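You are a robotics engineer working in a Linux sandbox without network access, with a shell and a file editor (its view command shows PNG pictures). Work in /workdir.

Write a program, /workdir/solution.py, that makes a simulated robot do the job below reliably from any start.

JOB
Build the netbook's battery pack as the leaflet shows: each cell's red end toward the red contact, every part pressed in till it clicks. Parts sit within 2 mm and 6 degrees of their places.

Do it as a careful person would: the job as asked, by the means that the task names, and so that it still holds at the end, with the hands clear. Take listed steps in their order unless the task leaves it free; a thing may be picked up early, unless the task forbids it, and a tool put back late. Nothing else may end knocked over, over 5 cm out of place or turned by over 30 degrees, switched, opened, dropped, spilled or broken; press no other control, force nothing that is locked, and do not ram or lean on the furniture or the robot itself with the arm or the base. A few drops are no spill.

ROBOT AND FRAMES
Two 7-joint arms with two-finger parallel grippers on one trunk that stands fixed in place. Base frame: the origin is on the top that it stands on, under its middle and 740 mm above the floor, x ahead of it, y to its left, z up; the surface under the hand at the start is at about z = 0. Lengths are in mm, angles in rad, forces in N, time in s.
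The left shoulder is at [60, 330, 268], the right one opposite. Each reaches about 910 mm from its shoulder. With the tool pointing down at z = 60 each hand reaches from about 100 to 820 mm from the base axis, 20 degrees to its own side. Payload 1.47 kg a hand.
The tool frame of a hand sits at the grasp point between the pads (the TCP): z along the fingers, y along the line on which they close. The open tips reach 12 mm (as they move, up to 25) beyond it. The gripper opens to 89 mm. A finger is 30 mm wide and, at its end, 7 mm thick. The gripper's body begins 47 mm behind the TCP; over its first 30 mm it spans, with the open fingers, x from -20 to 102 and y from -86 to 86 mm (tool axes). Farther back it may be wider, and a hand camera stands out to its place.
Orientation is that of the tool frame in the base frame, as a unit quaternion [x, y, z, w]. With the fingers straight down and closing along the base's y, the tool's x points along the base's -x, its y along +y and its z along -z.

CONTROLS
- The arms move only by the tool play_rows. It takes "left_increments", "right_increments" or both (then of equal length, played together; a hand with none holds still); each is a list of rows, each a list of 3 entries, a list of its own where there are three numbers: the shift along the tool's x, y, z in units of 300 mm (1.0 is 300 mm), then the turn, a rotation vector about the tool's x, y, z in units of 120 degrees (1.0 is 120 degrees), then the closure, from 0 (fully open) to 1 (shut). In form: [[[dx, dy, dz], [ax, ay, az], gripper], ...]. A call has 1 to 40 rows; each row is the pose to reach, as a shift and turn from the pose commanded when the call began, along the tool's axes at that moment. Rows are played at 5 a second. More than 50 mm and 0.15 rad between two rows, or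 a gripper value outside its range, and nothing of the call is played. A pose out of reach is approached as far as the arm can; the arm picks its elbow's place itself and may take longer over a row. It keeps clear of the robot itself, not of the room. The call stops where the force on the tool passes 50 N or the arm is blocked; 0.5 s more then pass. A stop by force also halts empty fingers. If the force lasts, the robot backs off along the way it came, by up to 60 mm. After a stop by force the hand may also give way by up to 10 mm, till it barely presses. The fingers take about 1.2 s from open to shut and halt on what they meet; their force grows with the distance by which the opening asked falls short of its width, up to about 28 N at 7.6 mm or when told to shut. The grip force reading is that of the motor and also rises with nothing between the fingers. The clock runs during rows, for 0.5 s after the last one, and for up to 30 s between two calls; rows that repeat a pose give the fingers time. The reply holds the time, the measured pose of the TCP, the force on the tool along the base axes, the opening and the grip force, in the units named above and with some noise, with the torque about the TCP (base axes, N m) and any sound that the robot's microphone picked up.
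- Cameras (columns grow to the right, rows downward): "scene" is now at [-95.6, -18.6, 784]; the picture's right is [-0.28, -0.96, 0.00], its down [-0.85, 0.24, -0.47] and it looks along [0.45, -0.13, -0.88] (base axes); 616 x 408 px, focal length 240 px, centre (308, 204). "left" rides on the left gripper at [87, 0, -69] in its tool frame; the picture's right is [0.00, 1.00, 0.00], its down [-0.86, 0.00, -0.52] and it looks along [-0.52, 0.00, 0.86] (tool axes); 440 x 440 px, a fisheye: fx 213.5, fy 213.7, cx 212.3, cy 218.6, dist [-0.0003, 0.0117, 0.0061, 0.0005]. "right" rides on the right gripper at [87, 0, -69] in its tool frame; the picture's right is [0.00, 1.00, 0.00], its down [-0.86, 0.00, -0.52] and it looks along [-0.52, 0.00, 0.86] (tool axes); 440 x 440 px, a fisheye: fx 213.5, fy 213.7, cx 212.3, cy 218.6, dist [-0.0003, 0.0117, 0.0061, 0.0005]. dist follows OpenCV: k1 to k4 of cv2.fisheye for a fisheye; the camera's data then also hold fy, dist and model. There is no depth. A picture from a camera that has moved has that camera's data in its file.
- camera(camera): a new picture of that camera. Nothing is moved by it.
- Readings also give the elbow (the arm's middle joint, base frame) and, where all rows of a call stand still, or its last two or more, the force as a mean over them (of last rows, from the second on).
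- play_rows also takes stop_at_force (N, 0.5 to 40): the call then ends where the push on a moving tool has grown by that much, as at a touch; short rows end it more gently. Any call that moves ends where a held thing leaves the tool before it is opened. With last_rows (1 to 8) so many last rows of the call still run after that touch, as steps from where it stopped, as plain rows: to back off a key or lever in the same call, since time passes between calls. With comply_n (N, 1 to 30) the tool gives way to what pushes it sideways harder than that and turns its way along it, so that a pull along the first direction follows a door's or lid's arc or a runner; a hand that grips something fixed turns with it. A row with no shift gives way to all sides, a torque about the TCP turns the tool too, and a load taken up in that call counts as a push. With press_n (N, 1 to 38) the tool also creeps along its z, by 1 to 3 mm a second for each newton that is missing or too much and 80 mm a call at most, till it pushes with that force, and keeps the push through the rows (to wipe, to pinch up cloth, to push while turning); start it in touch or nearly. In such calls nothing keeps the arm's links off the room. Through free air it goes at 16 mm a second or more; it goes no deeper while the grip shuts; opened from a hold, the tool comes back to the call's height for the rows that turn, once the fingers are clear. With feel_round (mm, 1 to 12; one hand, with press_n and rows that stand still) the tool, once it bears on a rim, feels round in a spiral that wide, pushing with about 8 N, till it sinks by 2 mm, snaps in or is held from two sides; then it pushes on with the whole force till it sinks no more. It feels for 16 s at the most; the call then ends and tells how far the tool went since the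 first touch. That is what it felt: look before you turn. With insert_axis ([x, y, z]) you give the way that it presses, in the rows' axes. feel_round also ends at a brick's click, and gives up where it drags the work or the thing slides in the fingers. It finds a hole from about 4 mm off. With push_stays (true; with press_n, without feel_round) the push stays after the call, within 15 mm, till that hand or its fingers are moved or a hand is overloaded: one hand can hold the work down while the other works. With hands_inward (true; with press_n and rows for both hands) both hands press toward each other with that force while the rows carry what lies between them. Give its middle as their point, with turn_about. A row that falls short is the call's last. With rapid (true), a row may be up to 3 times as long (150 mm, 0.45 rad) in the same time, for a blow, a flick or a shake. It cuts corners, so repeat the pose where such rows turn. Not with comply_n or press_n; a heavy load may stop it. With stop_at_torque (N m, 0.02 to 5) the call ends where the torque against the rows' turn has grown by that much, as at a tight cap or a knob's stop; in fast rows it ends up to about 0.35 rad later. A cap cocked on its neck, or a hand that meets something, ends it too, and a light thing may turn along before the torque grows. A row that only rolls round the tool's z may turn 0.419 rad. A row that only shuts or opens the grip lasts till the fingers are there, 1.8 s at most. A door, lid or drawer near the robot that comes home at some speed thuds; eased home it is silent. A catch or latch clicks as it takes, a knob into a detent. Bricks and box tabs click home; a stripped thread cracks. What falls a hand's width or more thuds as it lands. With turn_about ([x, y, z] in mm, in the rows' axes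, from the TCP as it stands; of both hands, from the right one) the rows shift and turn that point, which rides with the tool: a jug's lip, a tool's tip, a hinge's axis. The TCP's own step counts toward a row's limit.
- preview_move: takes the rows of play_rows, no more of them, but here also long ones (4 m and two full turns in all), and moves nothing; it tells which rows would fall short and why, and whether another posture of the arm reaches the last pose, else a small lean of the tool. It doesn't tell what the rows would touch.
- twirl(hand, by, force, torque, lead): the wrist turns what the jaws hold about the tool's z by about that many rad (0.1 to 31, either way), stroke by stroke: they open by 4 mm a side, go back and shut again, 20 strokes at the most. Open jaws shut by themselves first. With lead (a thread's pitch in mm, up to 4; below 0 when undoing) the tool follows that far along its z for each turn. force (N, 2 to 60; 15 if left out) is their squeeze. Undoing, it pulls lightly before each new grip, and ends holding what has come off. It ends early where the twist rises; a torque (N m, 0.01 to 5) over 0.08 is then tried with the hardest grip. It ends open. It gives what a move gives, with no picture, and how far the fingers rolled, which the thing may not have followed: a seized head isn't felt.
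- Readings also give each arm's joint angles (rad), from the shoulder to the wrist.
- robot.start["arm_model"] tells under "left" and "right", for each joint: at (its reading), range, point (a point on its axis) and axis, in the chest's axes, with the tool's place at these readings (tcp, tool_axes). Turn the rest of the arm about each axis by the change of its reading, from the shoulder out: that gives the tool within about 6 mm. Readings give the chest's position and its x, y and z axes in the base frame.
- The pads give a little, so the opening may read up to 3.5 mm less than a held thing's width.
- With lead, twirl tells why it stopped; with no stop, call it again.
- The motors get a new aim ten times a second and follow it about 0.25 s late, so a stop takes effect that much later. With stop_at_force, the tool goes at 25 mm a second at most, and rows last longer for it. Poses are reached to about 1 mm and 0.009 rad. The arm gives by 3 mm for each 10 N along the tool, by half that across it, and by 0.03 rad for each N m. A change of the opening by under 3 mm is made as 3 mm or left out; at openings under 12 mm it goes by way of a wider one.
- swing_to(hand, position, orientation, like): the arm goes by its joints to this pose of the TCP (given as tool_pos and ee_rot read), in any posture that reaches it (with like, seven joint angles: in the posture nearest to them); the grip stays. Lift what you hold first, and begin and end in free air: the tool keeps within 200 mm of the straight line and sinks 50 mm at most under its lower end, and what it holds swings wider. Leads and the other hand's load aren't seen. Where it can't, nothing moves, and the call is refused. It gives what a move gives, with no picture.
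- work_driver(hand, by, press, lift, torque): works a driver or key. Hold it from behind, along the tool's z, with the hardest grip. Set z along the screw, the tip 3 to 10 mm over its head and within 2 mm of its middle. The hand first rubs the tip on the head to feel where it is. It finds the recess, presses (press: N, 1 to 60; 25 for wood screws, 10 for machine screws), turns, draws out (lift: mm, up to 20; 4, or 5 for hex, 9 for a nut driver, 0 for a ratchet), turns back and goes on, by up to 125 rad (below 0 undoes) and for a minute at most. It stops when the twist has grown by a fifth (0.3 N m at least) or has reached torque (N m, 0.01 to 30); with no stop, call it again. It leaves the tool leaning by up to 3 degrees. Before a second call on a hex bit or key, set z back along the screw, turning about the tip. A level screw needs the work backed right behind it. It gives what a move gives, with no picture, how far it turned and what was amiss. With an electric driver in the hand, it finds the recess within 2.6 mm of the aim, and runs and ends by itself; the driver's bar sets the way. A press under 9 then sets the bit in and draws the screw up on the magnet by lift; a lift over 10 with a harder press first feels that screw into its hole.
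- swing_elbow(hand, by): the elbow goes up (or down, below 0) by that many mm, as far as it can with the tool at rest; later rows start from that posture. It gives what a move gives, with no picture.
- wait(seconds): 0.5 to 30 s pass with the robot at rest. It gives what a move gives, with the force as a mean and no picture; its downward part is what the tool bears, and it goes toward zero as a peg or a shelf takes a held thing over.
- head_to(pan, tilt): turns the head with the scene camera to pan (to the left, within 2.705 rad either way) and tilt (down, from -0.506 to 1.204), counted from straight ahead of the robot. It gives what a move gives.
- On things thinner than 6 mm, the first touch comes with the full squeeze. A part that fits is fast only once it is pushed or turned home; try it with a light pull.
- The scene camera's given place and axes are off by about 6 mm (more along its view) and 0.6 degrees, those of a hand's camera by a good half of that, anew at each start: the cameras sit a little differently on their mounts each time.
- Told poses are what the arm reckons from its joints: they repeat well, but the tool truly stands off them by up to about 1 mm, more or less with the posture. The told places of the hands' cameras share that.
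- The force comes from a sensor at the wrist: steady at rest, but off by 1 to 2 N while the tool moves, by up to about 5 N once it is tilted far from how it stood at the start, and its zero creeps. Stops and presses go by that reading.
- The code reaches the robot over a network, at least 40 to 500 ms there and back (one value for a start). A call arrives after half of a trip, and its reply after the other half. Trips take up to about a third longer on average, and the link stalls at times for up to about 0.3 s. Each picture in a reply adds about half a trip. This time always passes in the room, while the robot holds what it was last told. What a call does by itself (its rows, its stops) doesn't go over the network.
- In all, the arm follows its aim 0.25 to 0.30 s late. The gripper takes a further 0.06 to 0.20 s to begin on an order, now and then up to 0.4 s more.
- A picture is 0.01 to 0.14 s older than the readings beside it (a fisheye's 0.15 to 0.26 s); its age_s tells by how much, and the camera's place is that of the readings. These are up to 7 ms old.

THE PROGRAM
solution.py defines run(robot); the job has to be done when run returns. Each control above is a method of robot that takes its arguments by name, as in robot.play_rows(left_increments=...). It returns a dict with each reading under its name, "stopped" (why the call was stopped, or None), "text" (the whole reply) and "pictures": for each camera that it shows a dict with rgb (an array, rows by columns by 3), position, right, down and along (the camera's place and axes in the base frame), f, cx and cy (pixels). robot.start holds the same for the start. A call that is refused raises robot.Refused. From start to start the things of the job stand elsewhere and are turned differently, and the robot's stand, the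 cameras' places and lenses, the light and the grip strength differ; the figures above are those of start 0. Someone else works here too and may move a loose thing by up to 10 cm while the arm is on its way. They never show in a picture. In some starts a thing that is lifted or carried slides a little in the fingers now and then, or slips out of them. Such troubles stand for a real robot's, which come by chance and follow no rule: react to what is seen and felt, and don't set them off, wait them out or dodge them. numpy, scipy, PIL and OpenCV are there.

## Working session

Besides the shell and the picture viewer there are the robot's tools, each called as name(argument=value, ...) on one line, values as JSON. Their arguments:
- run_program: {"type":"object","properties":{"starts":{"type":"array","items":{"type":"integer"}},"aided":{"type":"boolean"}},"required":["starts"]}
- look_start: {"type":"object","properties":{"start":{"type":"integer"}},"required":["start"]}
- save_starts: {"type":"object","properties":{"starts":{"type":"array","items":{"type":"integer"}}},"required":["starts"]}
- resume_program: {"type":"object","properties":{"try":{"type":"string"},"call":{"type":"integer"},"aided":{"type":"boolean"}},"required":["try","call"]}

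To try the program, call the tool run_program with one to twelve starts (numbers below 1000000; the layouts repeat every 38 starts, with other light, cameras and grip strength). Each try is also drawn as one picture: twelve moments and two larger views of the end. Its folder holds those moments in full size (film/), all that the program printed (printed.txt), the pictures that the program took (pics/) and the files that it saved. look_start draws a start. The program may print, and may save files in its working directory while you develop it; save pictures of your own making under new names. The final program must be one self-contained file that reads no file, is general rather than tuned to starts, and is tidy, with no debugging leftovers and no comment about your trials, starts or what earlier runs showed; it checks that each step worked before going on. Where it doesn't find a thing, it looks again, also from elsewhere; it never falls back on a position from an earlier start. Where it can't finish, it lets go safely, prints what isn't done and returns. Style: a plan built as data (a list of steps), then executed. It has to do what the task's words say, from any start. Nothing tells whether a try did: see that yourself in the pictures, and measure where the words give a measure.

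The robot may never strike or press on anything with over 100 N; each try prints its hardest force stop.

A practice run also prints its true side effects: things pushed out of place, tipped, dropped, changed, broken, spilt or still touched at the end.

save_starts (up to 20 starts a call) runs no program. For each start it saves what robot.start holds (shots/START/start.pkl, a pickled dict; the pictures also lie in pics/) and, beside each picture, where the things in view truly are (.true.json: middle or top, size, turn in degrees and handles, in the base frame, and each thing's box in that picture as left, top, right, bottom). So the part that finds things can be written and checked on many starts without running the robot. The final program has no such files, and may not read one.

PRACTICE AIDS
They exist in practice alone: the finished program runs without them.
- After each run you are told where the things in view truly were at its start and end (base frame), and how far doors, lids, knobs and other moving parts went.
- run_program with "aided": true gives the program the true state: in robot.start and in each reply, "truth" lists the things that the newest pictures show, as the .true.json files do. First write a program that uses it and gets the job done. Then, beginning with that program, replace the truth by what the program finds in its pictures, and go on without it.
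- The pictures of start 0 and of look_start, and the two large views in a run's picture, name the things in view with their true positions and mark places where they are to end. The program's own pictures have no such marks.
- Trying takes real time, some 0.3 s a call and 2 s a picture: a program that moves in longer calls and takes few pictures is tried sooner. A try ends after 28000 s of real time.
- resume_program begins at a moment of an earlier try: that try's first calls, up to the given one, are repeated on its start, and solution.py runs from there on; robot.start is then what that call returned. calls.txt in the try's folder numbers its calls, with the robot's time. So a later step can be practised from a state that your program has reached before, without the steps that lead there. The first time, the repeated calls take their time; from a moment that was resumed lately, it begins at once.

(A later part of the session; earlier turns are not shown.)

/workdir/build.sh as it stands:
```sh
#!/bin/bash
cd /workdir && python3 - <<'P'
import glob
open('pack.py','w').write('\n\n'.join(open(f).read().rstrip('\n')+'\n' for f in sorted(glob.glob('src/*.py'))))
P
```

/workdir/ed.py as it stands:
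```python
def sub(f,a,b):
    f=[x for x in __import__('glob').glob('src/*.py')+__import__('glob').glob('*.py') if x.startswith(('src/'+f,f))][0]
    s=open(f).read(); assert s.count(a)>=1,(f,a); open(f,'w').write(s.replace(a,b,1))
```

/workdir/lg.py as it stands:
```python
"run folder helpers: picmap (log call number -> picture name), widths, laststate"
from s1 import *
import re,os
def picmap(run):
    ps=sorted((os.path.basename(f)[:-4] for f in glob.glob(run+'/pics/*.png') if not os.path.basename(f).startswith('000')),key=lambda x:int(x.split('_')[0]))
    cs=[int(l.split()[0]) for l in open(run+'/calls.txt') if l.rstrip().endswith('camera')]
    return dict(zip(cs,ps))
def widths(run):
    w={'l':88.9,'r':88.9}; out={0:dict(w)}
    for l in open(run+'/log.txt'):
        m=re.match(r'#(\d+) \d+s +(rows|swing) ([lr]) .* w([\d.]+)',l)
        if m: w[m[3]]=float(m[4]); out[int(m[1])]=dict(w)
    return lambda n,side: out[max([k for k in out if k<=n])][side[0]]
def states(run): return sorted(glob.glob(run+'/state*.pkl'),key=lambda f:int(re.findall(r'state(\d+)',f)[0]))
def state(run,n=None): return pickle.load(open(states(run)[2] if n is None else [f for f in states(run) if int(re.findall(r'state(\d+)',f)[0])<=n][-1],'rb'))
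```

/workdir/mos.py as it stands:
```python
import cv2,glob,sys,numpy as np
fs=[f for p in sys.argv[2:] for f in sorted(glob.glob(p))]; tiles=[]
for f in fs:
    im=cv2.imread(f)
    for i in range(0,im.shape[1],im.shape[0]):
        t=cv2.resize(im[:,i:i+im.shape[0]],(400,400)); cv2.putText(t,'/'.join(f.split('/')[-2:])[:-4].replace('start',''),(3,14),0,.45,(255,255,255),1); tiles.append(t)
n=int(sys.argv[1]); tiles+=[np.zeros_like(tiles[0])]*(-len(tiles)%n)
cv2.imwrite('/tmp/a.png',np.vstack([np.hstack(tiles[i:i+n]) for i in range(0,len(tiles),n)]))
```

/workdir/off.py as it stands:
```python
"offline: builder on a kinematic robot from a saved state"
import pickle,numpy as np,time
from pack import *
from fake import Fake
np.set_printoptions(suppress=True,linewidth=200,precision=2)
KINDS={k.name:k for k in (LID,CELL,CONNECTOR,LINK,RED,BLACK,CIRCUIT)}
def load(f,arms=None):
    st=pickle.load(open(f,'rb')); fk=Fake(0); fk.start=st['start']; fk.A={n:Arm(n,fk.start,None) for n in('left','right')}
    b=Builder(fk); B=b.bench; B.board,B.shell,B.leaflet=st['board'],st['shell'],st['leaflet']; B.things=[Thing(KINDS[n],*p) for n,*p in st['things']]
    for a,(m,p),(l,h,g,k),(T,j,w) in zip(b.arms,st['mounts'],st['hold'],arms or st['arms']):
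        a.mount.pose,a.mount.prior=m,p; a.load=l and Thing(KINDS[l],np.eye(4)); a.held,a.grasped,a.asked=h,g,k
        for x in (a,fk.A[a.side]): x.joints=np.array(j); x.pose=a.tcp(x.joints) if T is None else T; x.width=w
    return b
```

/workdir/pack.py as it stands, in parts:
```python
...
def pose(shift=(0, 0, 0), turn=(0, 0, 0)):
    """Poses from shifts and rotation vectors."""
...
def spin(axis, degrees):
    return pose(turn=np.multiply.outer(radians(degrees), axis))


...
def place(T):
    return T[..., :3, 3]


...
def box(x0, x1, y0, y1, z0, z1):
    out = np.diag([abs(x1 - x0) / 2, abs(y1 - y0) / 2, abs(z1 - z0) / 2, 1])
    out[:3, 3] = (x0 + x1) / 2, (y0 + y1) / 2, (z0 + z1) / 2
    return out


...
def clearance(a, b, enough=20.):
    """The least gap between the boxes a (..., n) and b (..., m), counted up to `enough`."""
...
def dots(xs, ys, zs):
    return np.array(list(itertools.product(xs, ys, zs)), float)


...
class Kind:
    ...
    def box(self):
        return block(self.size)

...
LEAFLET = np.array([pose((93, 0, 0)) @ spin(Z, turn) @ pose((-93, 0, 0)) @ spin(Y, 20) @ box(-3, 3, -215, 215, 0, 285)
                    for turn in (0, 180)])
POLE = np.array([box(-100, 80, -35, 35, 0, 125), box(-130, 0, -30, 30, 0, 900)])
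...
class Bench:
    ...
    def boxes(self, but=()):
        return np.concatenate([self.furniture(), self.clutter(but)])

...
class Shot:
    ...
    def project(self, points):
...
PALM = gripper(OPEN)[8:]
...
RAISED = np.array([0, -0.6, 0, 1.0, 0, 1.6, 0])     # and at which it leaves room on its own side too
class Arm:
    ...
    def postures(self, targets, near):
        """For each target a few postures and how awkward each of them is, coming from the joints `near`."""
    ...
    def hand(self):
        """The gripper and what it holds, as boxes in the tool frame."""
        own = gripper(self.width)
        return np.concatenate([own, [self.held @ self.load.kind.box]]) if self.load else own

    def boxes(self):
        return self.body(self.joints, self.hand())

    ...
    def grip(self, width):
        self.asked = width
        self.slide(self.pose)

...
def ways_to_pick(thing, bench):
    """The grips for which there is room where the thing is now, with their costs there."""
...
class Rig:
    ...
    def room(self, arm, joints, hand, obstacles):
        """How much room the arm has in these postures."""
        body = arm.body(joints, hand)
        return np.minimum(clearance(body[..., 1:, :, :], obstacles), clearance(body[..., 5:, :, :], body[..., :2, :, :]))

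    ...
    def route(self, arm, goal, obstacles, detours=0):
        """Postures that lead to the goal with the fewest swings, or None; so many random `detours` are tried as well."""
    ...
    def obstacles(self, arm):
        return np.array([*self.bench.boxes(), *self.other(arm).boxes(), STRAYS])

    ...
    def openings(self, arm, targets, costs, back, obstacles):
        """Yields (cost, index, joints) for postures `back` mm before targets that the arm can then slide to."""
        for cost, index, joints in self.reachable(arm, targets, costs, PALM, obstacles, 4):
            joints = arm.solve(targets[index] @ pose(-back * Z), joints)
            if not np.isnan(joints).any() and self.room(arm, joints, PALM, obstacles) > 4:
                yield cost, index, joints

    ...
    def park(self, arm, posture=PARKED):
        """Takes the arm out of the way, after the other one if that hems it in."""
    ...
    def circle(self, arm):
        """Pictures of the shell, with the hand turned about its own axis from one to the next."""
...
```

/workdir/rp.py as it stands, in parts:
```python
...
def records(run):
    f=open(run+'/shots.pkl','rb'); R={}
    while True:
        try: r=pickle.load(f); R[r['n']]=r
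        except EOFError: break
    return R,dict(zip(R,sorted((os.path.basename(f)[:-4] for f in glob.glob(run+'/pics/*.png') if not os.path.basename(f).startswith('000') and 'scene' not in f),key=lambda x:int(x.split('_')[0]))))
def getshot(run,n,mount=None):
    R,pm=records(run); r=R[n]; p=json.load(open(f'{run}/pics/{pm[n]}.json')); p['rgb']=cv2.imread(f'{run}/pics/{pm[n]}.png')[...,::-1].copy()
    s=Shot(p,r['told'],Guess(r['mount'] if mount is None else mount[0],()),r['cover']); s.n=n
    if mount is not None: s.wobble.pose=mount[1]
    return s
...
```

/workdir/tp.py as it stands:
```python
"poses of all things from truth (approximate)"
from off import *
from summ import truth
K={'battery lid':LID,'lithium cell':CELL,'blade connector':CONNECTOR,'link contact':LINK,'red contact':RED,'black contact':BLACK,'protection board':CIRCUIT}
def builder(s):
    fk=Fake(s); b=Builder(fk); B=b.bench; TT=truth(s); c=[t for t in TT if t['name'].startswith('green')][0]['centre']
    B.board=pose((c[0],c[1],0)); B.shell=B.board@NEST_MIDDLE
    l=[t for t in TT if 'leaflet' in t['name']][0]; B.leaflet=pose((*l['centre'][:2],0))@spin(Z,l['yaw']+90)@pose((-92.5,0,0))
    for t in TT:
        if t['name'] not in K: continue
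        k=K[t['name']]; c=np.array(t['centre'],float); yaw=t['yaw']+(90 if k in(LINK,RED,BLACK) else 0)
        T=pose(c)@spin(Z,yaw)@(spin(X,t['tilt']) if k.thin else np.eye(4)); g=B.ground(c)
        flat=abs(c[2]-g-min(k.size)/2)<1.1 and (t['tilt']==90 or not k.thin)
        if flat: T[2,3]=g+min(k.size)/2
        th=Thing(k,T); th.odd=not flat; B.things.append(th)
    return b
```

```bash
cd /workdir/runs; show(){ echo "== $1 $2"; awk -v a=$2 -v b=$3 '{n=substr($1,2)+0; if(n>=a&&n<=b) print}' 031_start$1/log.txt | cut -c1-175; }; show 124 380 395; show 149 262 300; show 149 545 556
```

```text
== 124 380
#380 752s   pick sup [0.78, 0.75, 0.74] moved [-0.2, 0.5, -0.2, -0.1, -0.0, 0.1] err[1.3, 0.8, 0.4] true yaw-36.0 tilt90 lens[-0.2, -0.2, -0.1, 0.0, -0.0, -0.0] lens[-0.1, -0.
#380 752s close_on left w41.0 gap5 cost2.3 tool [0.0, 22.0, 6.0] x[0.0, 0.0, 1.0] z[0.0, -1.0, 0.0]
#381 755s    rows l n1 d[-0.5, 0.5, 24.6] a[0.1, -0.0, 0.1] feel 6 -> [182.0, 7.5, 51.8] F[-0.6, 0.9, 0.2] w50.9 
#382 756s    rows l n1 d[0.2, -0.3, -0.3] a[0.2, 0.0, 0.0] feel 6 -> [182.0, 7.1, 52.4] F[-0.7, 0.7, 0.3] w50.9 
#383 757s    rows l n3 d[0.2, -0.3, 15.0] a[0.1, -0.0, 0.1] feel 4 -> [182.4, 6.4, 38.0] F[-0.7, 0.7, 0.2] w50.9 
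#384 760s    rows l n1 d[0.0, 0.0, 0.0] a[-0.0, -0.0, -0.0] feel None -> [182.2, 6.5, 37.9] F[-0.8, 0.8, 0.5] w40.3 
#385 762s    rows l n6 d[0.2, -0.7, -45.0] a[-0.0, -0.0, -0.0] feel None -> [181.8, 6.0, 82.6] F[-0.6, 0.6, 0.0] w40.3 
#385 762s ===== left link cpu 193
#385 762s hand_over left 
#385 762s present left 
#386 766s    swing l [350.0, -273.0, 100.0] q[1.6, 0.7, -0.6, 1.8, 1.7, 0.6, -1.8] dq0.06 w40.3 
#387 767s    rows r n1 d[0.0, 0.0, 0.0] a[0.0, -0.0, -0.0] feel None -> [324.2, -330.3, 423.0] F[0.1, -0.2, 0.4] w34.7 
#387 767s SETBACK hand_over the right hand cannot get there
#387 767s back_off 
#387 767s ===== left link cpu 197
#387 767s hand_over left 
#387 767s present left 
#388 774s    swing l [350.0, -83.0, 100.0] q[1.4, 0.2, -0.6, 2.4, 1.7, 0.6, -2.2] dq0.01 w40.3 
#389 775s    rows r n1 d[0.0, 0.0, 0.0] a[0.0, -0.0, -0.0] feel None -> [324.3, -330.1, 423.0] F[0.1, -0.2, 0.4] w34.7 
#390 777s    swing r [387.0, -208.0, 120.0] q[-0.0, -0.3, 0.0, 2.8, 1.2, 0.8, -0.7] dq0.02 w34.7 
#391 779s    swing r [350.0, -136.0, 120.0] q[0.2, -0.3, 0.0, 2.8, 1.2, 0.8, -0.7] dq0.01 w34.7 
#395 782s   gauge sup [0.5, 0.28] moved [-0.0, -1.1, -1.5, 1.9, -0.1, -0.8] err[1.3, 1.0, -0.9] true yaw88.0 tilt45 lens[-0.0, -0.0, -0.0, -0.0, -0.0, 0.0] lens[0.0, -0.1, 0.1
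#395 782s   gauge sup [0.47, 0.28] moved [-0.0, -0.1, -0.3, 1.8, -0.1, -0.8] err[1.3, 0.8, 0.5] true yaw88.0 tilt45 lens[-0.0, -0.1, -0.0, 0.0, -0.0, 0.0] lens[-0.7, -0.0, 0.1
== 149 262
#263 448s   find red contact 0.77 [181.2, -24.7, 15.2] x[-0.01, 1.0, -0.0] z[1.0, 0.01, 0.01] err[-0.8, 0.3, 0.2] true yaw-81.0 tilt90 1s
#263 448s pick left 
#263 448s find_top left 
#264 452s    swing l [263.0, 21.0, 92.0] q[1.0, -0.1, 0.0, 2.6, -0.0, 0.6, -1.6] dq0.06 w49.5 
#266 453s   find_top sup [0.77] moved [-0.2, 0.0, -0.1, 0.0, 0.2, -0.0] err[-0.7, 0.5, 0.2] true yaw-81.0 tilt90
#266 453s   sag -0.24 bottom dir -179 eye [-1.0, 150.0, -5.0]
#267 454s    rows l n1 d[0.0, -0.0, 0.0] a[-0.0, 0.0, -0.0] feel None -> [263.3, 20.7, 91.8] F[0.1, 0.3, -0.2] w49.5 
#268 458s    swing l [187.0, -24.0, 77.0] q[1.2, -0.0, 0.0, 2.6, -0.0, 0.6, 1.2] dq0.24 w49.5 
#270 459s   pick sup [0.84, 0.75, 0.79] moved [-0.2, 0.1, -0.2, -0.2, 0.1, -0.2] err[-1.0, 0.1, 0.3] true yaw-81.0 tilt90 lens[-0.0, 0.1, -0.1, -0.0, -0.0, -0.0] lens[-0.0, -0
#270 459s close_on left w41.0 gap5 cost2.4 tool [0.0, 22.0, 6.0] x[0.0, 0.0, 1.0] z[0.0, -1.0, 0.0]
#271 461s    rows l n2 d[-0.6, 0.2, 26.1] a[0.0, 0.3, -0.2] feel 6 -> [186.4, -24.2, 51.2] F[-0.5, 0.2, 0.4] w49.5 
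#272 462s    rows l n3 d[0.2, 0.4, 13.8] a[-0.1, -0.1, -0.2] feel 4 -> [186.2, -25.0, 37.5] F[0.1, 0.9, 0.5] w49.5 
#273 465s    rows l n1 d[0.0, 0.0, 0.0] a[0.0, 0.0, -0.0] feel None -> [187.9, -25.7, 41.8] F[-0.8, 0.5, 1.3] w0.0 stopped in row 1 (left hand): the held thing left the tool; 
#274 466s    rows l n1 d[0.0, 0.0, 0.0] a[-0.0, 0.0, 0.0] feel None -> [187.7, -25.2, 42.1] F[-0.4, 0.3, -0.1] w51.2 
#275 467s    rows l n3 d[0.0, 0.0, -35.0] a[0.0, 0.0, -0.0] feel None -> [187.3, -25.1, 77.2] F[0.1, 0.6, 0.3] w51.2 
#275 467s SETBACK close_on the fingers missed the red contact
#275 467s SETBACK pick the fingers missed the red contact
#275 467s back_off 
#275 467s ===== red contact cpu 172
#275 467s locate left 
#276 469s    swing l [175.0, -24.0, 79.0] q[1.3, -0.1, 0.0, 2.6, -0.0, 0.6, 1.3] dq0.26 w51.2 
#279 474s    swing l [185.0, -20.0, 79.0] q[1.2, -0.1, 0.0, 2.6, -0.0, 0.6, -0.9] dq0.21 w51.2 
#281 475s   find red contact 0.78 [184.4, -19.9, 15.2] x[-0.02, 1.0, -0.0] z[1.0, 0.02, 0.0] err[-0.6, 0.1, 0.2] true yaw-81.0 tilt90 1s
#281 475s pick left 
#281 475s find_top left 
#282 479s    swing l [266.0, 26.0, 92.0] q[1.0, -0.1, 0.0, 2.6, -0.0, 0.6, -1.6] dq0.05 w51.2 
#284 480s   find_top sup [0.76] moved [0.3, 0.0, -0.1, -0.0, 0.1, 0.0] err[-0.7, 0.4, 0.2] true yaw-81.0 tilt90
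#284 480s   sag 0.23 bottom dir -179 eye [1.0, 150.0, 5.0]
#285 481s    rows l n1 d[0.0, -0.0, 0.0] a[0.0, -0.0, 0.0] feel None -> [266.6, 25.8, 91.8] F[-0.1, 0.7, 0.4] w51.2 
#286 486s    swing l [190.0, -20.0, 77.0] q[1.2, -0.0, 0.0, 2.6, -0.0, 0.6, 1.2] dq0.21 w51.2 
#288 487s   pick sup [0.85, 0.77, 0.8] moved [-0.1, 0.1, -0.2, -0.2, 0.1, -0.3] err[-0.9, -0.0, 0.3] true yaw-81.0 tilt90 lens[-0.1, 0.1, -0.1, -0.0, -0.0, 0.0] lens[-0.1, -0.
#288 487s close_on left w41.0 gap5 cost2.4 tool [0.0, 22.0, 6.0] x[0.0, 0.0, 1.0] z[0.0, -1.0, 0.0]
#289 489s    rows l n2 d[-0.8, 0.3, 26.5] a[-0.4, 0.2, -0.3] feel 6 -> [189.5, -19.8, 50.5] F[-0.5, 0.6, 0.4] w51.2 
#290 490s    rows l n3 d[0.4, -0.1, 13.2] a[-0.1, 0.3, 0.3] feel 4 -> [189.6, -20.1, 37.1] F[-0.2, 0.7, 0.4] w51.2 
#291 492s    rows l n1 d[0.0, 0.0, 0.0] a[-0.0, 0.0, -0.0] feel None -> [189.8, -20.0, 37.9] F[-0.2, 0.9, 0.1] w40.3 
#292 493s    rows l n6 d[0.5, 0.3, -45.0] a[0.0, 0.0, -0.0] feel None -> [189.3, -20.1, 82.5] F[-0.3, 0.4, -0.4] w40.3 
#292 493s ===== red contact cpu 176
#292 493s hand_over left 
#292 493s present left 
#293 497s    swing l [340.0, -229.0, 100.0] q[0.7, 0.5, 0.6, 2.0, -1.7, 0.7, 2.0] dq0.01 w40.3 
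#294 498s    rows r n1 d[0.0, -0.0, 0.0] a[-0.0, 0.0, -0.0] feel None -> [323.8, -330.1, 423.2] F[0.1, 0.1, 0.1] w34.6 
#294 498s SETBACK hand_over the right hand cannot get there
#294 498s back_off 
#294 498s ===== red contact cpu 180
#294 498s hand_over left 
#294 498s present left 
#295 504s    swing l [270.0, -229.0, 210.0] q[1.3, 0.2, 0.0, 2.1, -1.1, 0.6, 1.7] dq0.02 w40.3 
#296 505s    rows r n1 d[-0.0, 0.0, 0.0] a[-0.0, 0.0, -0.0] feel None -> [323.7, -330.1, 423.2] F[0.2, 0.2, 0.1] w34.6 
#297 507s    swing r [384.0, -295.0, 309.0] q[-0.1, 0.1, 0.0, 1.8, 0.3, 2.0, -1.2] dq0.04 w34.6 
#298 508s    swing r [316.0, -256.0, 232.0] q[-0.0, -0.1, 0.0, 2.2, 0.3, 1.7, -1.2] dq0.00 w34.6 
== 149 545
#545 911s   pick sup [0.83, 0.83, 0.7] moved [0.1, 0.6, -0.1, 0.0, -0.3, -0.2] err[-0.3, 0.6, -0.5] true yaw-47.0 tilt77 lens[-0.5, 0.0, 0.2, -0.0, -0.1, -0.0] lens[-0.3, 0.0,
#545 911s close_on left w18.0 gap5 cost1.4 tool [-12.0, 5.8, 21.6] x[-1.0, 0.0, 0.0] z[0.0, -0.26, -0.97]
#546 913s    rows l n1 d[0.4, -0.0, 20.7] a[0.1, -0.5, 0.5] feel 6 -> [44.2, -167.0, 48.4] F[0.4, 0.6, -0.1] w28.4 
#547 914s    rows l n4 d[-0.1, -0.3, 19.0] a[0.0, 0.1, -0.2] feel 4 -> [40.3, -171.1, 30.5] F[0.1, -0.1, -0.1] w28.4 
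#548 915s    rows l n1 d[-0.0, 0.0, -0.0] a[0.0, 0.0, -0.0] feel None -> [40.4, -171.1, 30.5] F[0.0, -0.4, -0.1] w18.2 
#549 917s    rows l n6 d[-0.3, -11.5, -43.5] a[0.0, 0.0, -0.0] feel None -> [41.0, -170.2, 75.7] F[0.4, 0.6, -0.6] w18.2 
#549 917s ===== middle back cell cpu 246
#549 917s insert left 
#549 917s SETBACK insert the left hand cannot get there
#549 917s back_off 
#549 917s ===== middle back cell cpu 246
#549 917s insert left 
#549 917s SETBACK insert the left hand cannot get there
#549 917s back_off 
#550 920s    swing l [433.0, 65.0, 354.0] q[0.2, -0.3, 0.6, 2.0, -0.4, 1.2, -0.9] dq0.01 w18.2 
#551 922s    swing l [324.0, 330.0, 423.0] q[0.0, -0.6, 0.0, 2.0, 0.0, 1.8, 0.0] dq0.01 w18.2 
#551 922s ===== middle back cell cpu 246
#551 922s insert left 
#552 926s    swing l [296.0, -34.0, 74.0] q[1.6, 0.2, -0.6, 2.4, 0.2, 0.6, 2.4] dq0.04 w18.2 
#553 929s    swing r [389.0, -117.0, 193.0] q[0.4, 0.1, 0.0, 2.0, 0.2, 1.5, -0.7] dq0.00 w0.0 
#554 930s    swing r [389.0, -117.0, 123.0] q[0.5, 0.2, 0.0, 2.1, 0.2, 1.3, -0.7] dq0.01 w0.0 
```

```bash
cd /workdir/runs; show(){ echo "== $1 $2"; awk -v a=$2 -v b=$3 '{n=substr($1,2)+0; if(n>=a&&n<=b) print}' 031_start$1/log.txt | cut -c1-175; }; show 148 1094 1116; ls 031_start148/ | grep state | tr '\n' ' '; ls 031_start148/film
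```

```text
== 148 1094
#1094 2049s    rows r n1 d[0.0, 0.0, 0.0] a[-0.0, -0.0, -0.0] feel None -> [162.1, -115.7, 107.4] F[-0.9, -0.7, -0.3] w28.1 
#1095 2051s    swing r [159.0, -133.0, 74.0] q[1.3, -0.4, 0.0, 2.9, -0.4, 0.9, -1.3] dq0.03 w28.1 
#1097 2052s   pick sup [0.67, 0.78, 0.7] moved [0.1, 0.1, -0.4, -0.0, -0.3, -0.2] err[-0.9, -0.3, -0.7] true yaw166.0 tilt163 lens[-0.1, 0.1, -0.0, -0.0, -0.0, -0.0] lens[-0.1
#1097 2052s close_on right w18.0 gap5 cost0.5 tool [0.0, -5.8, 21.6] x[1.0, 0.0, 0.0] z[0.0, 0.26, -0.97]
#1098 2055s    rows r n1 d[-0.2, 0.4, 20.8] a[0.1, 0.1, 0.1] feel 6 -> [163.3, -139.5, 55.5] F[-0.9, -0.9, -0.3] w28.1 
#1099 2057s    rows r n5 d[-0.1, -0.3, 20.1] a[0.1, 0.1, 0.1] feel 4 -> [167.9, -146.2, 36.7] F[-0.9, -0.9, 0.0] w28.1 
#1100 2058s    rows r n1 d[-0.0, 0.0, -0.0] a[0.0, 0.0, 0.0] feel None -> [167.9, -146.2, 36.5] F[-1.2, -1.0, -0.1] w18.2 
#1101 2060s    rows r n6 d[-12.8, -11.2, -41.7] a[-0.0, 0.0, 0.0] feel None -> [167.7, -146.0, 82.1] F[-0.7, -0.9, -0.9] w18.2 
#1101 2060s ===== middle front cell cpu 419
#1101 2060s insert right 
#1102 2062s    swing r [168.0, -146.0, 152.0] q[1.3, -0.6, 0.0, 2.8, -0.3, 1.2, -1.4] dq0.01 w0.0 stopped (right hand): the held thing left the tool; the commanded pose is now
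#1102 2062s SETBACK insert the cell slipped out of the right hand
#1102 2062s back_off 
#1102 2062s ===== middle front cell cpu 419
#1102 2062s locate right 
#1103 2069s    swing r [221.0, -114.0, 84.0] q[1.1, -0.1, 0.0, 2.6, -0.2, 1.1, -1.9] dq0.04 w0.0 
#1106 2077s    swing r [212.0, -103.0, 83.0] q[0.7, -0.1, 0.0, 2.6, 0.4, 1.0, 2.0] dq0.00 w0.0 
#1108 2078s   find cell 0.74 [114.3, -284.5, 9.0] x[-0.62, 0.79, 0.0] z[0.0, -0.0, 1.0] err[-1.7, 0.5, -0.0] true yaw-51.0 tilt34 1s
#1109 2082s    swing r [96.0, -175.0, 76.0] q[1.1, -0.4, 0.0, 2.9, 0.2, 1.1, 2.1] dq0.01 w0.0 
#1112 2089s    swing r [231.0, -373.0, 86.0] q[-0.9, -0.1, 0.0, 2.8, 0.5, 1.3, 2.4] dq0.05 w0.0 
#1114 2090s   find cell 0.61 [115.6, -285.3, 9.1] x[0.62, -0.78, -0.0] z[0.0, -0.0, 1.0] err[-0.4, -0.3, 0.1] true yaw-51.0 tilt34 1s
#1114 2090s pick right 
#1115 2094s    rows r n1 d[0.0, 0.0, 0.0] a[0.0, -0.0, 0.0] feel None -> [231.7, -373.1, 85.9] F[-0.4, -1.5, -0.6] w28.1 
#1115 2094s SETBACK pick the right hand cannot get there
#1115 2094s back_off 
#1116 2100s    swing r [324.0, -330.0, 423.0] q[0.0, -0.6, 0.0, 2.0, 0.0, 1.8, 0.0] dq0.02 w28.1 
#1116 2100s ===== middle front cell cpu 433
#1116 2100s locate left 
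state0.pkl state1014.pkl state1031.pkl state1049.pkl state1066.pkl state1085.pkl state110.pkl state1101.pkl state1102.pkl state1116.pkl state1128.pkl state1167.pkl state1177.pkl state1186.pkl state1201.pkl state1240.pkl state1249.pkl state1257.pkl state1268.pkl state129.pkl state1307.pkl state1316.pkl state1324.pkl state133.pkl state1337.pkl state1376.pkl state1385.pkl state1393.pkl state1405.pkl state1444.pkl state1453.pkl state1461.pkl state1473.pkl state148.pkl state1512.pkl state1521.pkl state153.pkl state1530.pkl state1543.pkl state1582.pkl state171.pkl state192.pkl state208.pkl state233.pkl state253.pkl state254.pkl state285.pkl state289.pkl state307.pkl state321.pkl state345.pkl state364.pkl state380.pkl state382.pkl state397.pkl state411.pkl state426.pkl state438.pkl state452.pkl state466.pkl state479.pkl state492.pkl state505.pkl state518.pkl state530.pkl state542.pkl state555.pkl state570.pkl state584.pkl state602.pkl state616.pkl state629.pkl state64.pkl state644.pkl state657.pkl state673.pkl state677.pkl state694.pkl state71.pkl state710.pkl state739.pkl state759.pkl state775.pkl state800.pkl state819.pkl state822.pkl state825.pkl state828.pkl state832.pkl state850.pkl state866.pkl state88.pkl state892.pkl state908.pkl state929.pkl state946.pkl state950.pkl state967.pkl state973.pkl state990.pkl 00_0s.png
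01_75s.png
02_156s.png
03_308s.png
04_600s.png
05_824s.png
06_1128s.png
07_1391s.png
08_1904s.png
09_2603s.png
10_2888s.png
11_3286s.png
```

```bash
cd /workdir; export OMP_NUM_THREADS=1 OPENBLAS_NUM_THREADS=1; cat o2.py; cat o7.py; python3 mos.py 4 'runs/031_start148/ov111*' 'runs/031_start146/ov04[0-4]*'
```

```text
from tp import *
import sys
for s in map(int,sys.argv[1:]):
    b=builder(s); line=''
    for a in b.arms[::-1]: b.park(a)
    home=[(a.pose,a.joints) for a in b.arms]
    for t in list(b.bench.things):
        tag=f" {t.kind.name[:4]}{place(t.pose)[:2].round().astype(int).tolist()}{'*' if t.odd else ''}"
        W=ways_to_pick(t,b.bench)
        if not W: line+=tag+':NOWAY'; continue
        res=[]
        for a in b.handier(t):
            for x,(p,j) in zip(b.arms,home):
                for y in (x,b.robot.A[x.side]): y.pose,y.joints=p,j
            try:
                st='raise'; b.park(b.other(a),RAISED if a.sign*t.pose[1,3]<-120 else PARKED)
                st='look'; b.look(a,corners(t.box),lambda way:12*abs(way[:,2]-.87),b.bench.boxes([t]),(135,160,200))
                a.grip(W[0].width+10)
                st='appr'; i=b.approach(a,t.pose@[w.tool for w in W],2*np.array([w.cost for w in W]),40); j=a.joints
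                st='park'; b.park(a); res.append(f'{a.side[0]}ok'+('FAR' if a.sign*t.pose[1,3]<-60 else '')+(f'c{W[i].cost:.0f}' if W[i].cost>6 else '')+(f'{j[2:6].round(1)}' if j[5]<0.45 else '')); break
            except Setback as e: res.append(a.side[0]+'-'+st)
        if len(res)>1 or len(res[0])>3: line+=tag+':'+','.join(res)
    if line: print(s,line,flush=True)
"offline: the kinematics of the new skills"
from tp import *
import sys
s=int(sys.argv[1]); b=builder(s); B=b.bench
for a in b.arms[::-1]: b.park(a)
for t in B.things:
    if t.kind.thin:
        W=ways_to_pick(t,B); t0=time.time(); P=list(ways_to_push(t,B))
        print(t.kind.name,len(W),round(min([w.cost for w in W],default=0),1),'pushes',len(P),round(min([p[2] for p in P],default=0),1),f'{time.time()-t0:.1f}s')
for k in (BLACK,CIRCUIT,CONNECTOR,CELL,LID):
    seen={}
    for name,G in (('seat',seating_grips(k)),('lift',lifting_grips(k) if k.thin else []),('spare',spare_grips(k))):
        for g in G[::3]:
            R=resting_pose(k,g); tool=R@g.tool
            key=(name,round(abs(R[2,2]),1) if k.thin else 0,round(tool[2,2],1),round((R[2,3]+bottom(R@k.box)-R[2,3])/4)*4)
            seen[key]=seen.get(key,0)+1
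    print(k.name,{a:n for a,n in sorted(seen.items())})
```

View /tmp/a.png

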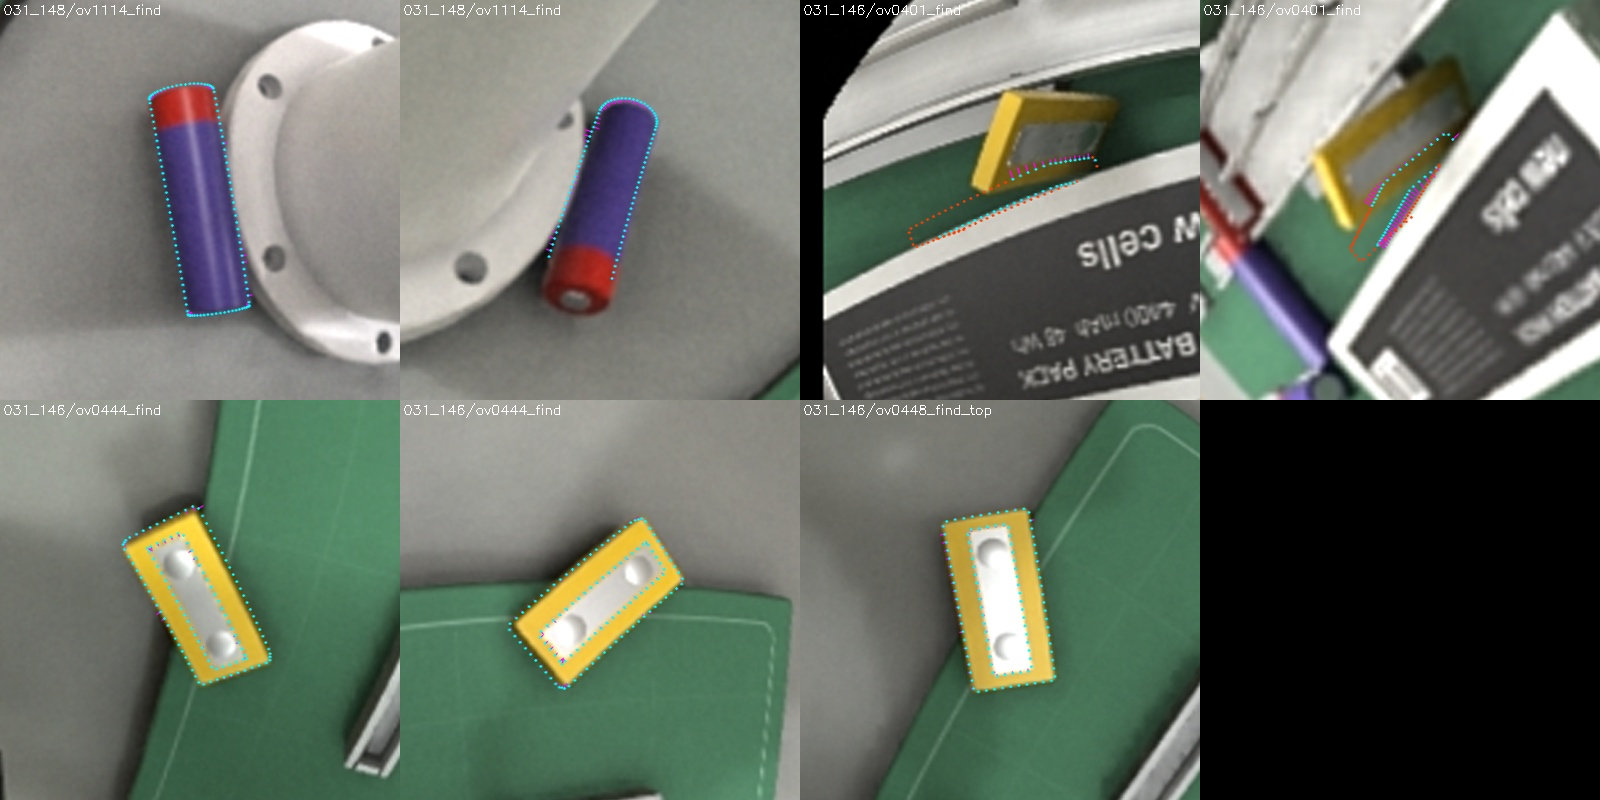

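```bash
cd /workdir; export OMP_NUM_THREADS=1 OPENBLAS_NUM_THREADS=1; cat > o8.py <<'E'
from off import *
b=load('runs/031_start148/state1116.pkl'); B=b.bench
t=min(B.things,key=lambda t:norm(place(t.pose)-(116,-285,9))); print(place(t.pose),t.pose[:3,0],place(B.board))
a=b.arms[0]; b.park(b.arms[1],RAISED); print([x.shoulder for x in b.arms])
W=ways_to_pick(t,B); T=t.pose@[w.tool for w in W]; C=np.array([w.cost for w in W]); print(len(W))
a.grip(75); O=b.obstacles(a)
ok=clearance(T[:,None]@PALM,O[:-1],4)>=4; print('palm ok',ok.sum())
for w,x in list(zip(np.array(W)[ok],T[ok]))[:8]: print(w.width,round(w.cost,1),x[:3,2],x[:3,0])
j,aw=a.postures(T[ok],a.joints); print('ik',np.isfinite(aw).any(1).sum())
for n,(c,i,j) in enumerate(b.openings(a,T,2*C,40,O[:-1])):
    print(round(c,1),T[i][:3,2],j,b.room(a,j,a.hand(),O[:-1]),b.route(a,j,O) is not None)
    if n>10: break
print(b.arms[1].boxes()[:2,:3].round())
E
python3 o8.py; ls runs/031_start148/pics | sed -n '100,103p'
```

```text
[ 115.56 -285.29    9.12] [ 0.62 -0.78 -0.  ] [340.02 -94.82  -0.  ]
[array([ 59.97, 330.09, 267.8 ]), array([  59.83, -329.91,  267.8 ])]
1947
palm ok 0
ik 0
[[[  60.   -0.    0.   60.]
  [   0.   82.    0. -312.]
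  [   0.    0.  120.  198.]]

 [[  40.    0.  -70.   17.]
  [   0.   82.    0. -297.]
  [  27.   -0.  102.  331.]]]
1181_right.png
1189_left.json
1189_left.png
1193_left.json
```

View /workdir/runs/031_start148/film/11_3286s.png

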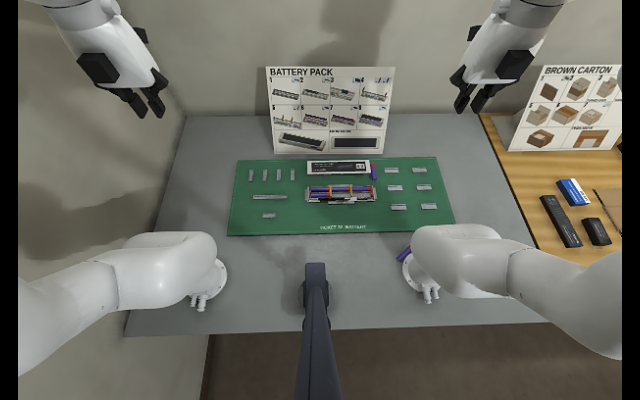

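```bash
cd /workdir; export OMP_NUM_THREADS=1 OPENBLAS_NUM_THREADS=1; cat > i2.py <<'E'
from rp import *
run='runs/031_start148'; R,pm=records(run); ims=[]
ns=[n for n in R if 1104<n<1130]+[n for n in R if 1130<n<1165][::3]
print(ns)
for n in ns[:9]:
    s=getshot(run,n); im=cv2.resize(np.clip(s.rgb*1.2,0,255).astype(np.uint8),(550,550))
    for r,z,c in ((63,0,(255,0,0)),(63,10,(255,0,0)),(48,12,(0,255,0)),(48,80,(0,255,0)),(48,150,(0,255,255))):
        P=np.array([(60+r*np.cos(a),-330+r*np.sin(a),z) for a in np.linspace(0,6.28,60)])
        for p in s.project(P)*1.25: cv2.circle(im,tuple(np.int32(p)),1,c,-1)
    cv2.putText(im,str(n),(5,20),0,.6,(255,255,255),1); ims.append(im)
ims+=[0*ims[0]]*(-len(ims)%3)
cv2.imwrite('/tmp/a.png',np.vstack([np.hstack(ims[i:i+3]) for i in range(0,len(ims),3)])[...,::-1])
E
python3 i2.py
```

```text
[1105, 1108, 1111, 1114, 1121, 1125, 1131, 1141, 1151, 1164]
```

View /tmp/a.png

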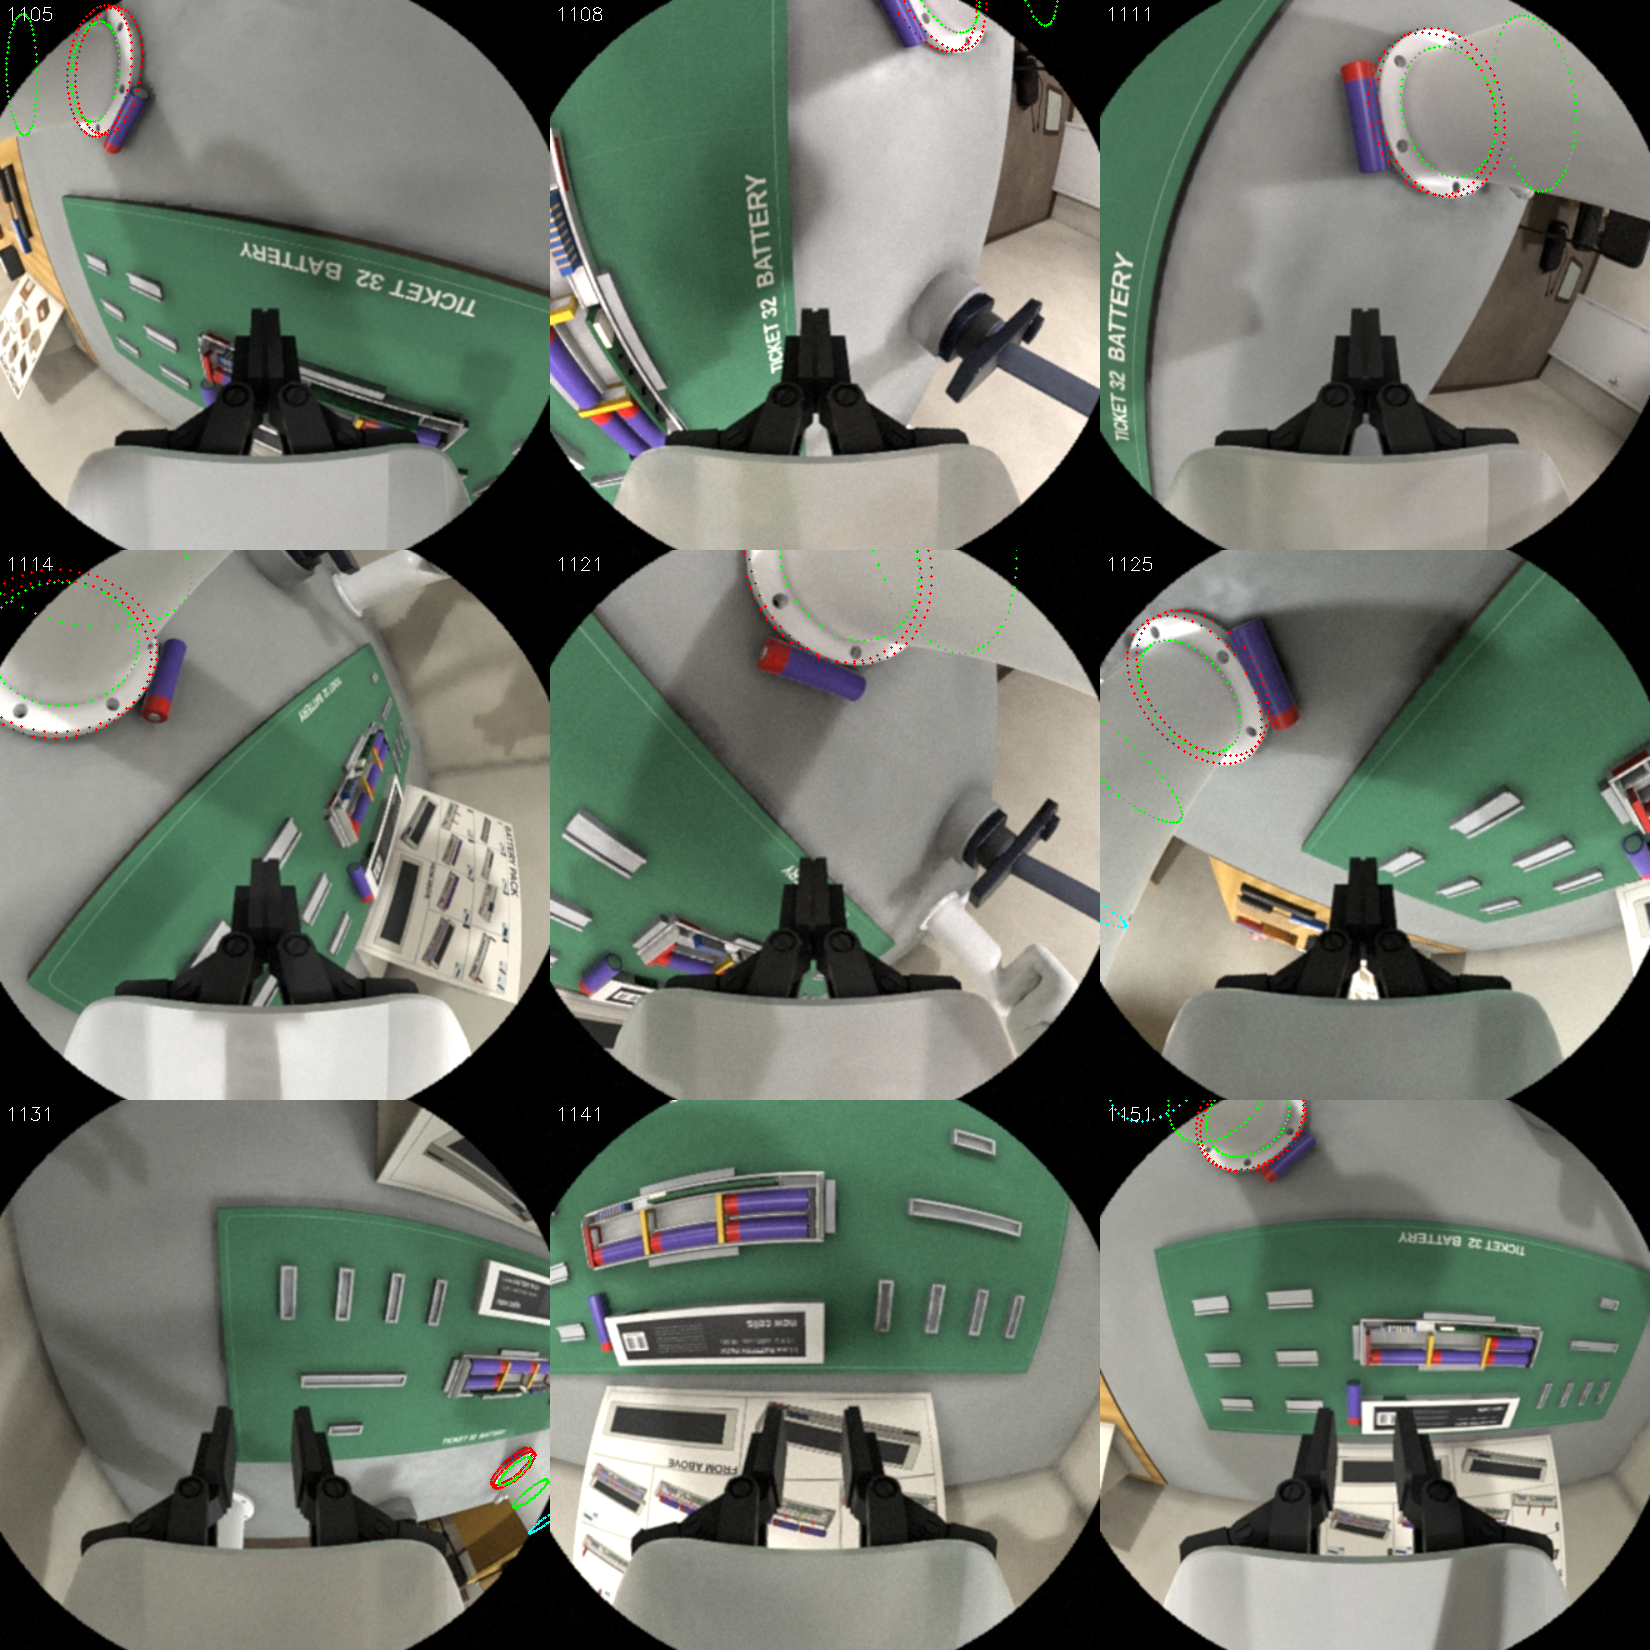

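```bash
cd /workdir; export OMP_NUM_THREADS=1 OPENBLAS_NUM_THREADS=1; cp -r src src_v031
python3 - <<'E'
from ed import sub
sub('20',"""STRAYS = box(""","""FEET = np.array([pose((60, y, 0)) @ spin(Z, turn) @ box(-radius, radius, -0.41 * radius, 0.41 * radius, 0, height)
                 for y in (330, -330) for radius, height in ((62, 10), (47, 160)) for turn in (0, 45, 90, 135)])     # of the arms
STRAYS = box(""")
sub('20',"*self.leaflet @ LEAFLET, *POLE])","*self.leaflet @ LEAFLET, *POLE, *FEET])")
sub('40',"box(-60, 60, -65, 100, -190, 50)","box(-55, 55, -60, 100, -113, 50)")
sub('20',"dots((27, 29, 31), (0.4,), (-3, 0, 3))))","\n                    np.r_[dots((27, 30), (0.4,), (-3, 0, 3)), dots((40, 44, 48), (0.4,), (-5, -6.5))]))")
sub('20',"box(34, 54, -3.5, 0.6, -4, 11)], \n","box(34, 54, -3.5, 0.3, -3, 11)],\n")
E
./build.sh; python3 o8.py; cat g5.py
```

```text
[ 115.56 -285.29    9.12] [ 0.62 -0.78 -0.  ] [340.02 -94.82  -0.  ]
[array([ 59.97, 330.09, 267.8 ]), array([  59.83, -329.91,  267.8 ])]
187
palm ok 27
65.0 8.5 [-0.39 -0.31 -0.87] [ 0.68  0.54 -0.5 ]
65.0 11.1 [-0.39 -0.31 -0.87] [ 0.68  0.54 -0.5 ]
65.0 8.8 [-0.39 -0.31 -0.87] [ 0.68  0.54 -0.5 ]
65.0 9.4 [-0.39 -0.31 -0.87] [ 0.68  0.54 -0.5 ]
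65.0 9.7 [-0.39 -0.31 -0.87] [ 0.68  0.54 -0.5 ]
65.0 8.1 [-0.39 -0.31 -0.87] [ 0.68  0.54 -0.5 ]
65.0 8.7 [-0.39 -0.31 -0.87] [ 0.68  0.54 -0.5 ]
65.0 10.3 [-0.39 -0.31 -0.87] [ 0.68  0.54 -0.5 ]
ik 27
18.2 [-0.39 -0.31 -0.87] [0.78 0.65 0.6  1.9  0.29 0.51 1.67] 9.187295303958962 True
18.3 [-0.39 -0.31 -0.87] [0.78 0.65 0.6  1.9  0.3  0.52 1.67] 9.032008407018282 True
18.7 [-0.39 -0.31 -0.87] [0.77 0.64 0.6  1.91 0.3  0.52 1.66] 12.47932430738281 True
19.0 [-0.39 -0.31 -0.87] [0.78 0.65 0.6  1.9  0.29 0.51 1.67] 9.381258228993033 True
19.2 [-0.39 -0.31 -0.87] [0.78 0.65 0.6  1.91 0.3  0.51 1.67] 10.867021677373145 True
19.3 [-0.39 -0.31 -0.87] [1.3  0.55 0.   1.87 0.82 0.68 1.33] 15.645914550840544 True
19.4 [-0.39 -0.31 -0.87] [0.78 0.65 0.6  1.9  0.3  0.51 1.67] 10.459155842020877 True
19.6 [-0.39 -0.31 -0.87] [0.77 0.64 0.6  1.91 0.3  0.52 1.66] 12.514028992422382 True
20.1 [-0.39 -0.31 -0.87] [0.77 0.65 0.6  1.91 0.3  0.51 1.66] 12.355949053504943 True
21.2 [-0.39 -0.31 -0.87] [0.78 0.65 0.6  1.9  0.29 0.51 1.67] 8.949264471143778 True
21.3 [-0.39 -0.31 -0.87] [0.77 0.64 0.6  1.91 0.3  0.52 1.67] 10.351097524681848 True
[[[  55.    0.    0.   60.]
  [  -0.   80.    0. -310.]
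  [   0.    0.   82.  236.]]

 [[  40.    0.  -70.   17.]
  [   0.   82.    0. -297.]
  [  27.   -0.  102.  331.]]]
"offline locate on run-026 records with the new find: run:call:kind:x,y,z"
from lg import *
import sys,time
KINDS={k.name:k for k in (LID,CELL,CONNECTOR,LINK,RED,BLACK,CIRCUIT)}
ims=[]
for a in sys.argv[1:]:
    run,n,k,xyz=a.split(':'); run='runs/026_start'+run; n=int(n); kind=[v for x,v in KINDS.items() if x.startswith(k)][0]; xyz=np.array(eval(xyz))
    pm=picmap(run); st=state(run,max(n,70)); W=widths(run)
    cs=[c for c in pm if c<=n][-2:]; S=[shot(run,pm[c],st) for c in cs]
    for s,c in zip(S,cs): s.cover=s.told@gripper(W(c,pm[c].split('_')[1]))[:-1]
    B=Bench(); B.board,B.shell,B.leaflet=st['board'],st['shell'],st['leaflet']; B.things=[Thing(KINDS[a],p,s) for a,p,s in st['things'] if not (KINDS[a] is kind and norm(place(p)-xyz)<30)]
    t0=time.time(); seats=[B.shell@s.seat for s in PLAN[st['step']:] if s.kind is kind and norm(place(B.shell@s.seat)-xyz)<70]
    f=find(kind,S,B,B.region(xyz,120),B.things,seats=seats)
    print(a,[(round(sc,2),place(t.pose),t.pose[:3,0],t.pose[:3,2],round(orient(kind,t.pose,S,B.clutter())[1],2)) for sc,t in f],f'{time.time()-t0:.1f}s')
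    ims+=[overlay(s,[kind.guess(t.pose,()) for _,t in f],B.clutter(),centre=place(f[0][1].pose) if f else xyz,r=100,size=400) for s in S]
ims+=[0*ims[0]]*(-len(ims)%4)
cv2.imwrite('/tmp/a.png',np.vstack([np.hstack(ims[i:i+4]) for i in range(0,len(ims),4)])[...,::-1])
```

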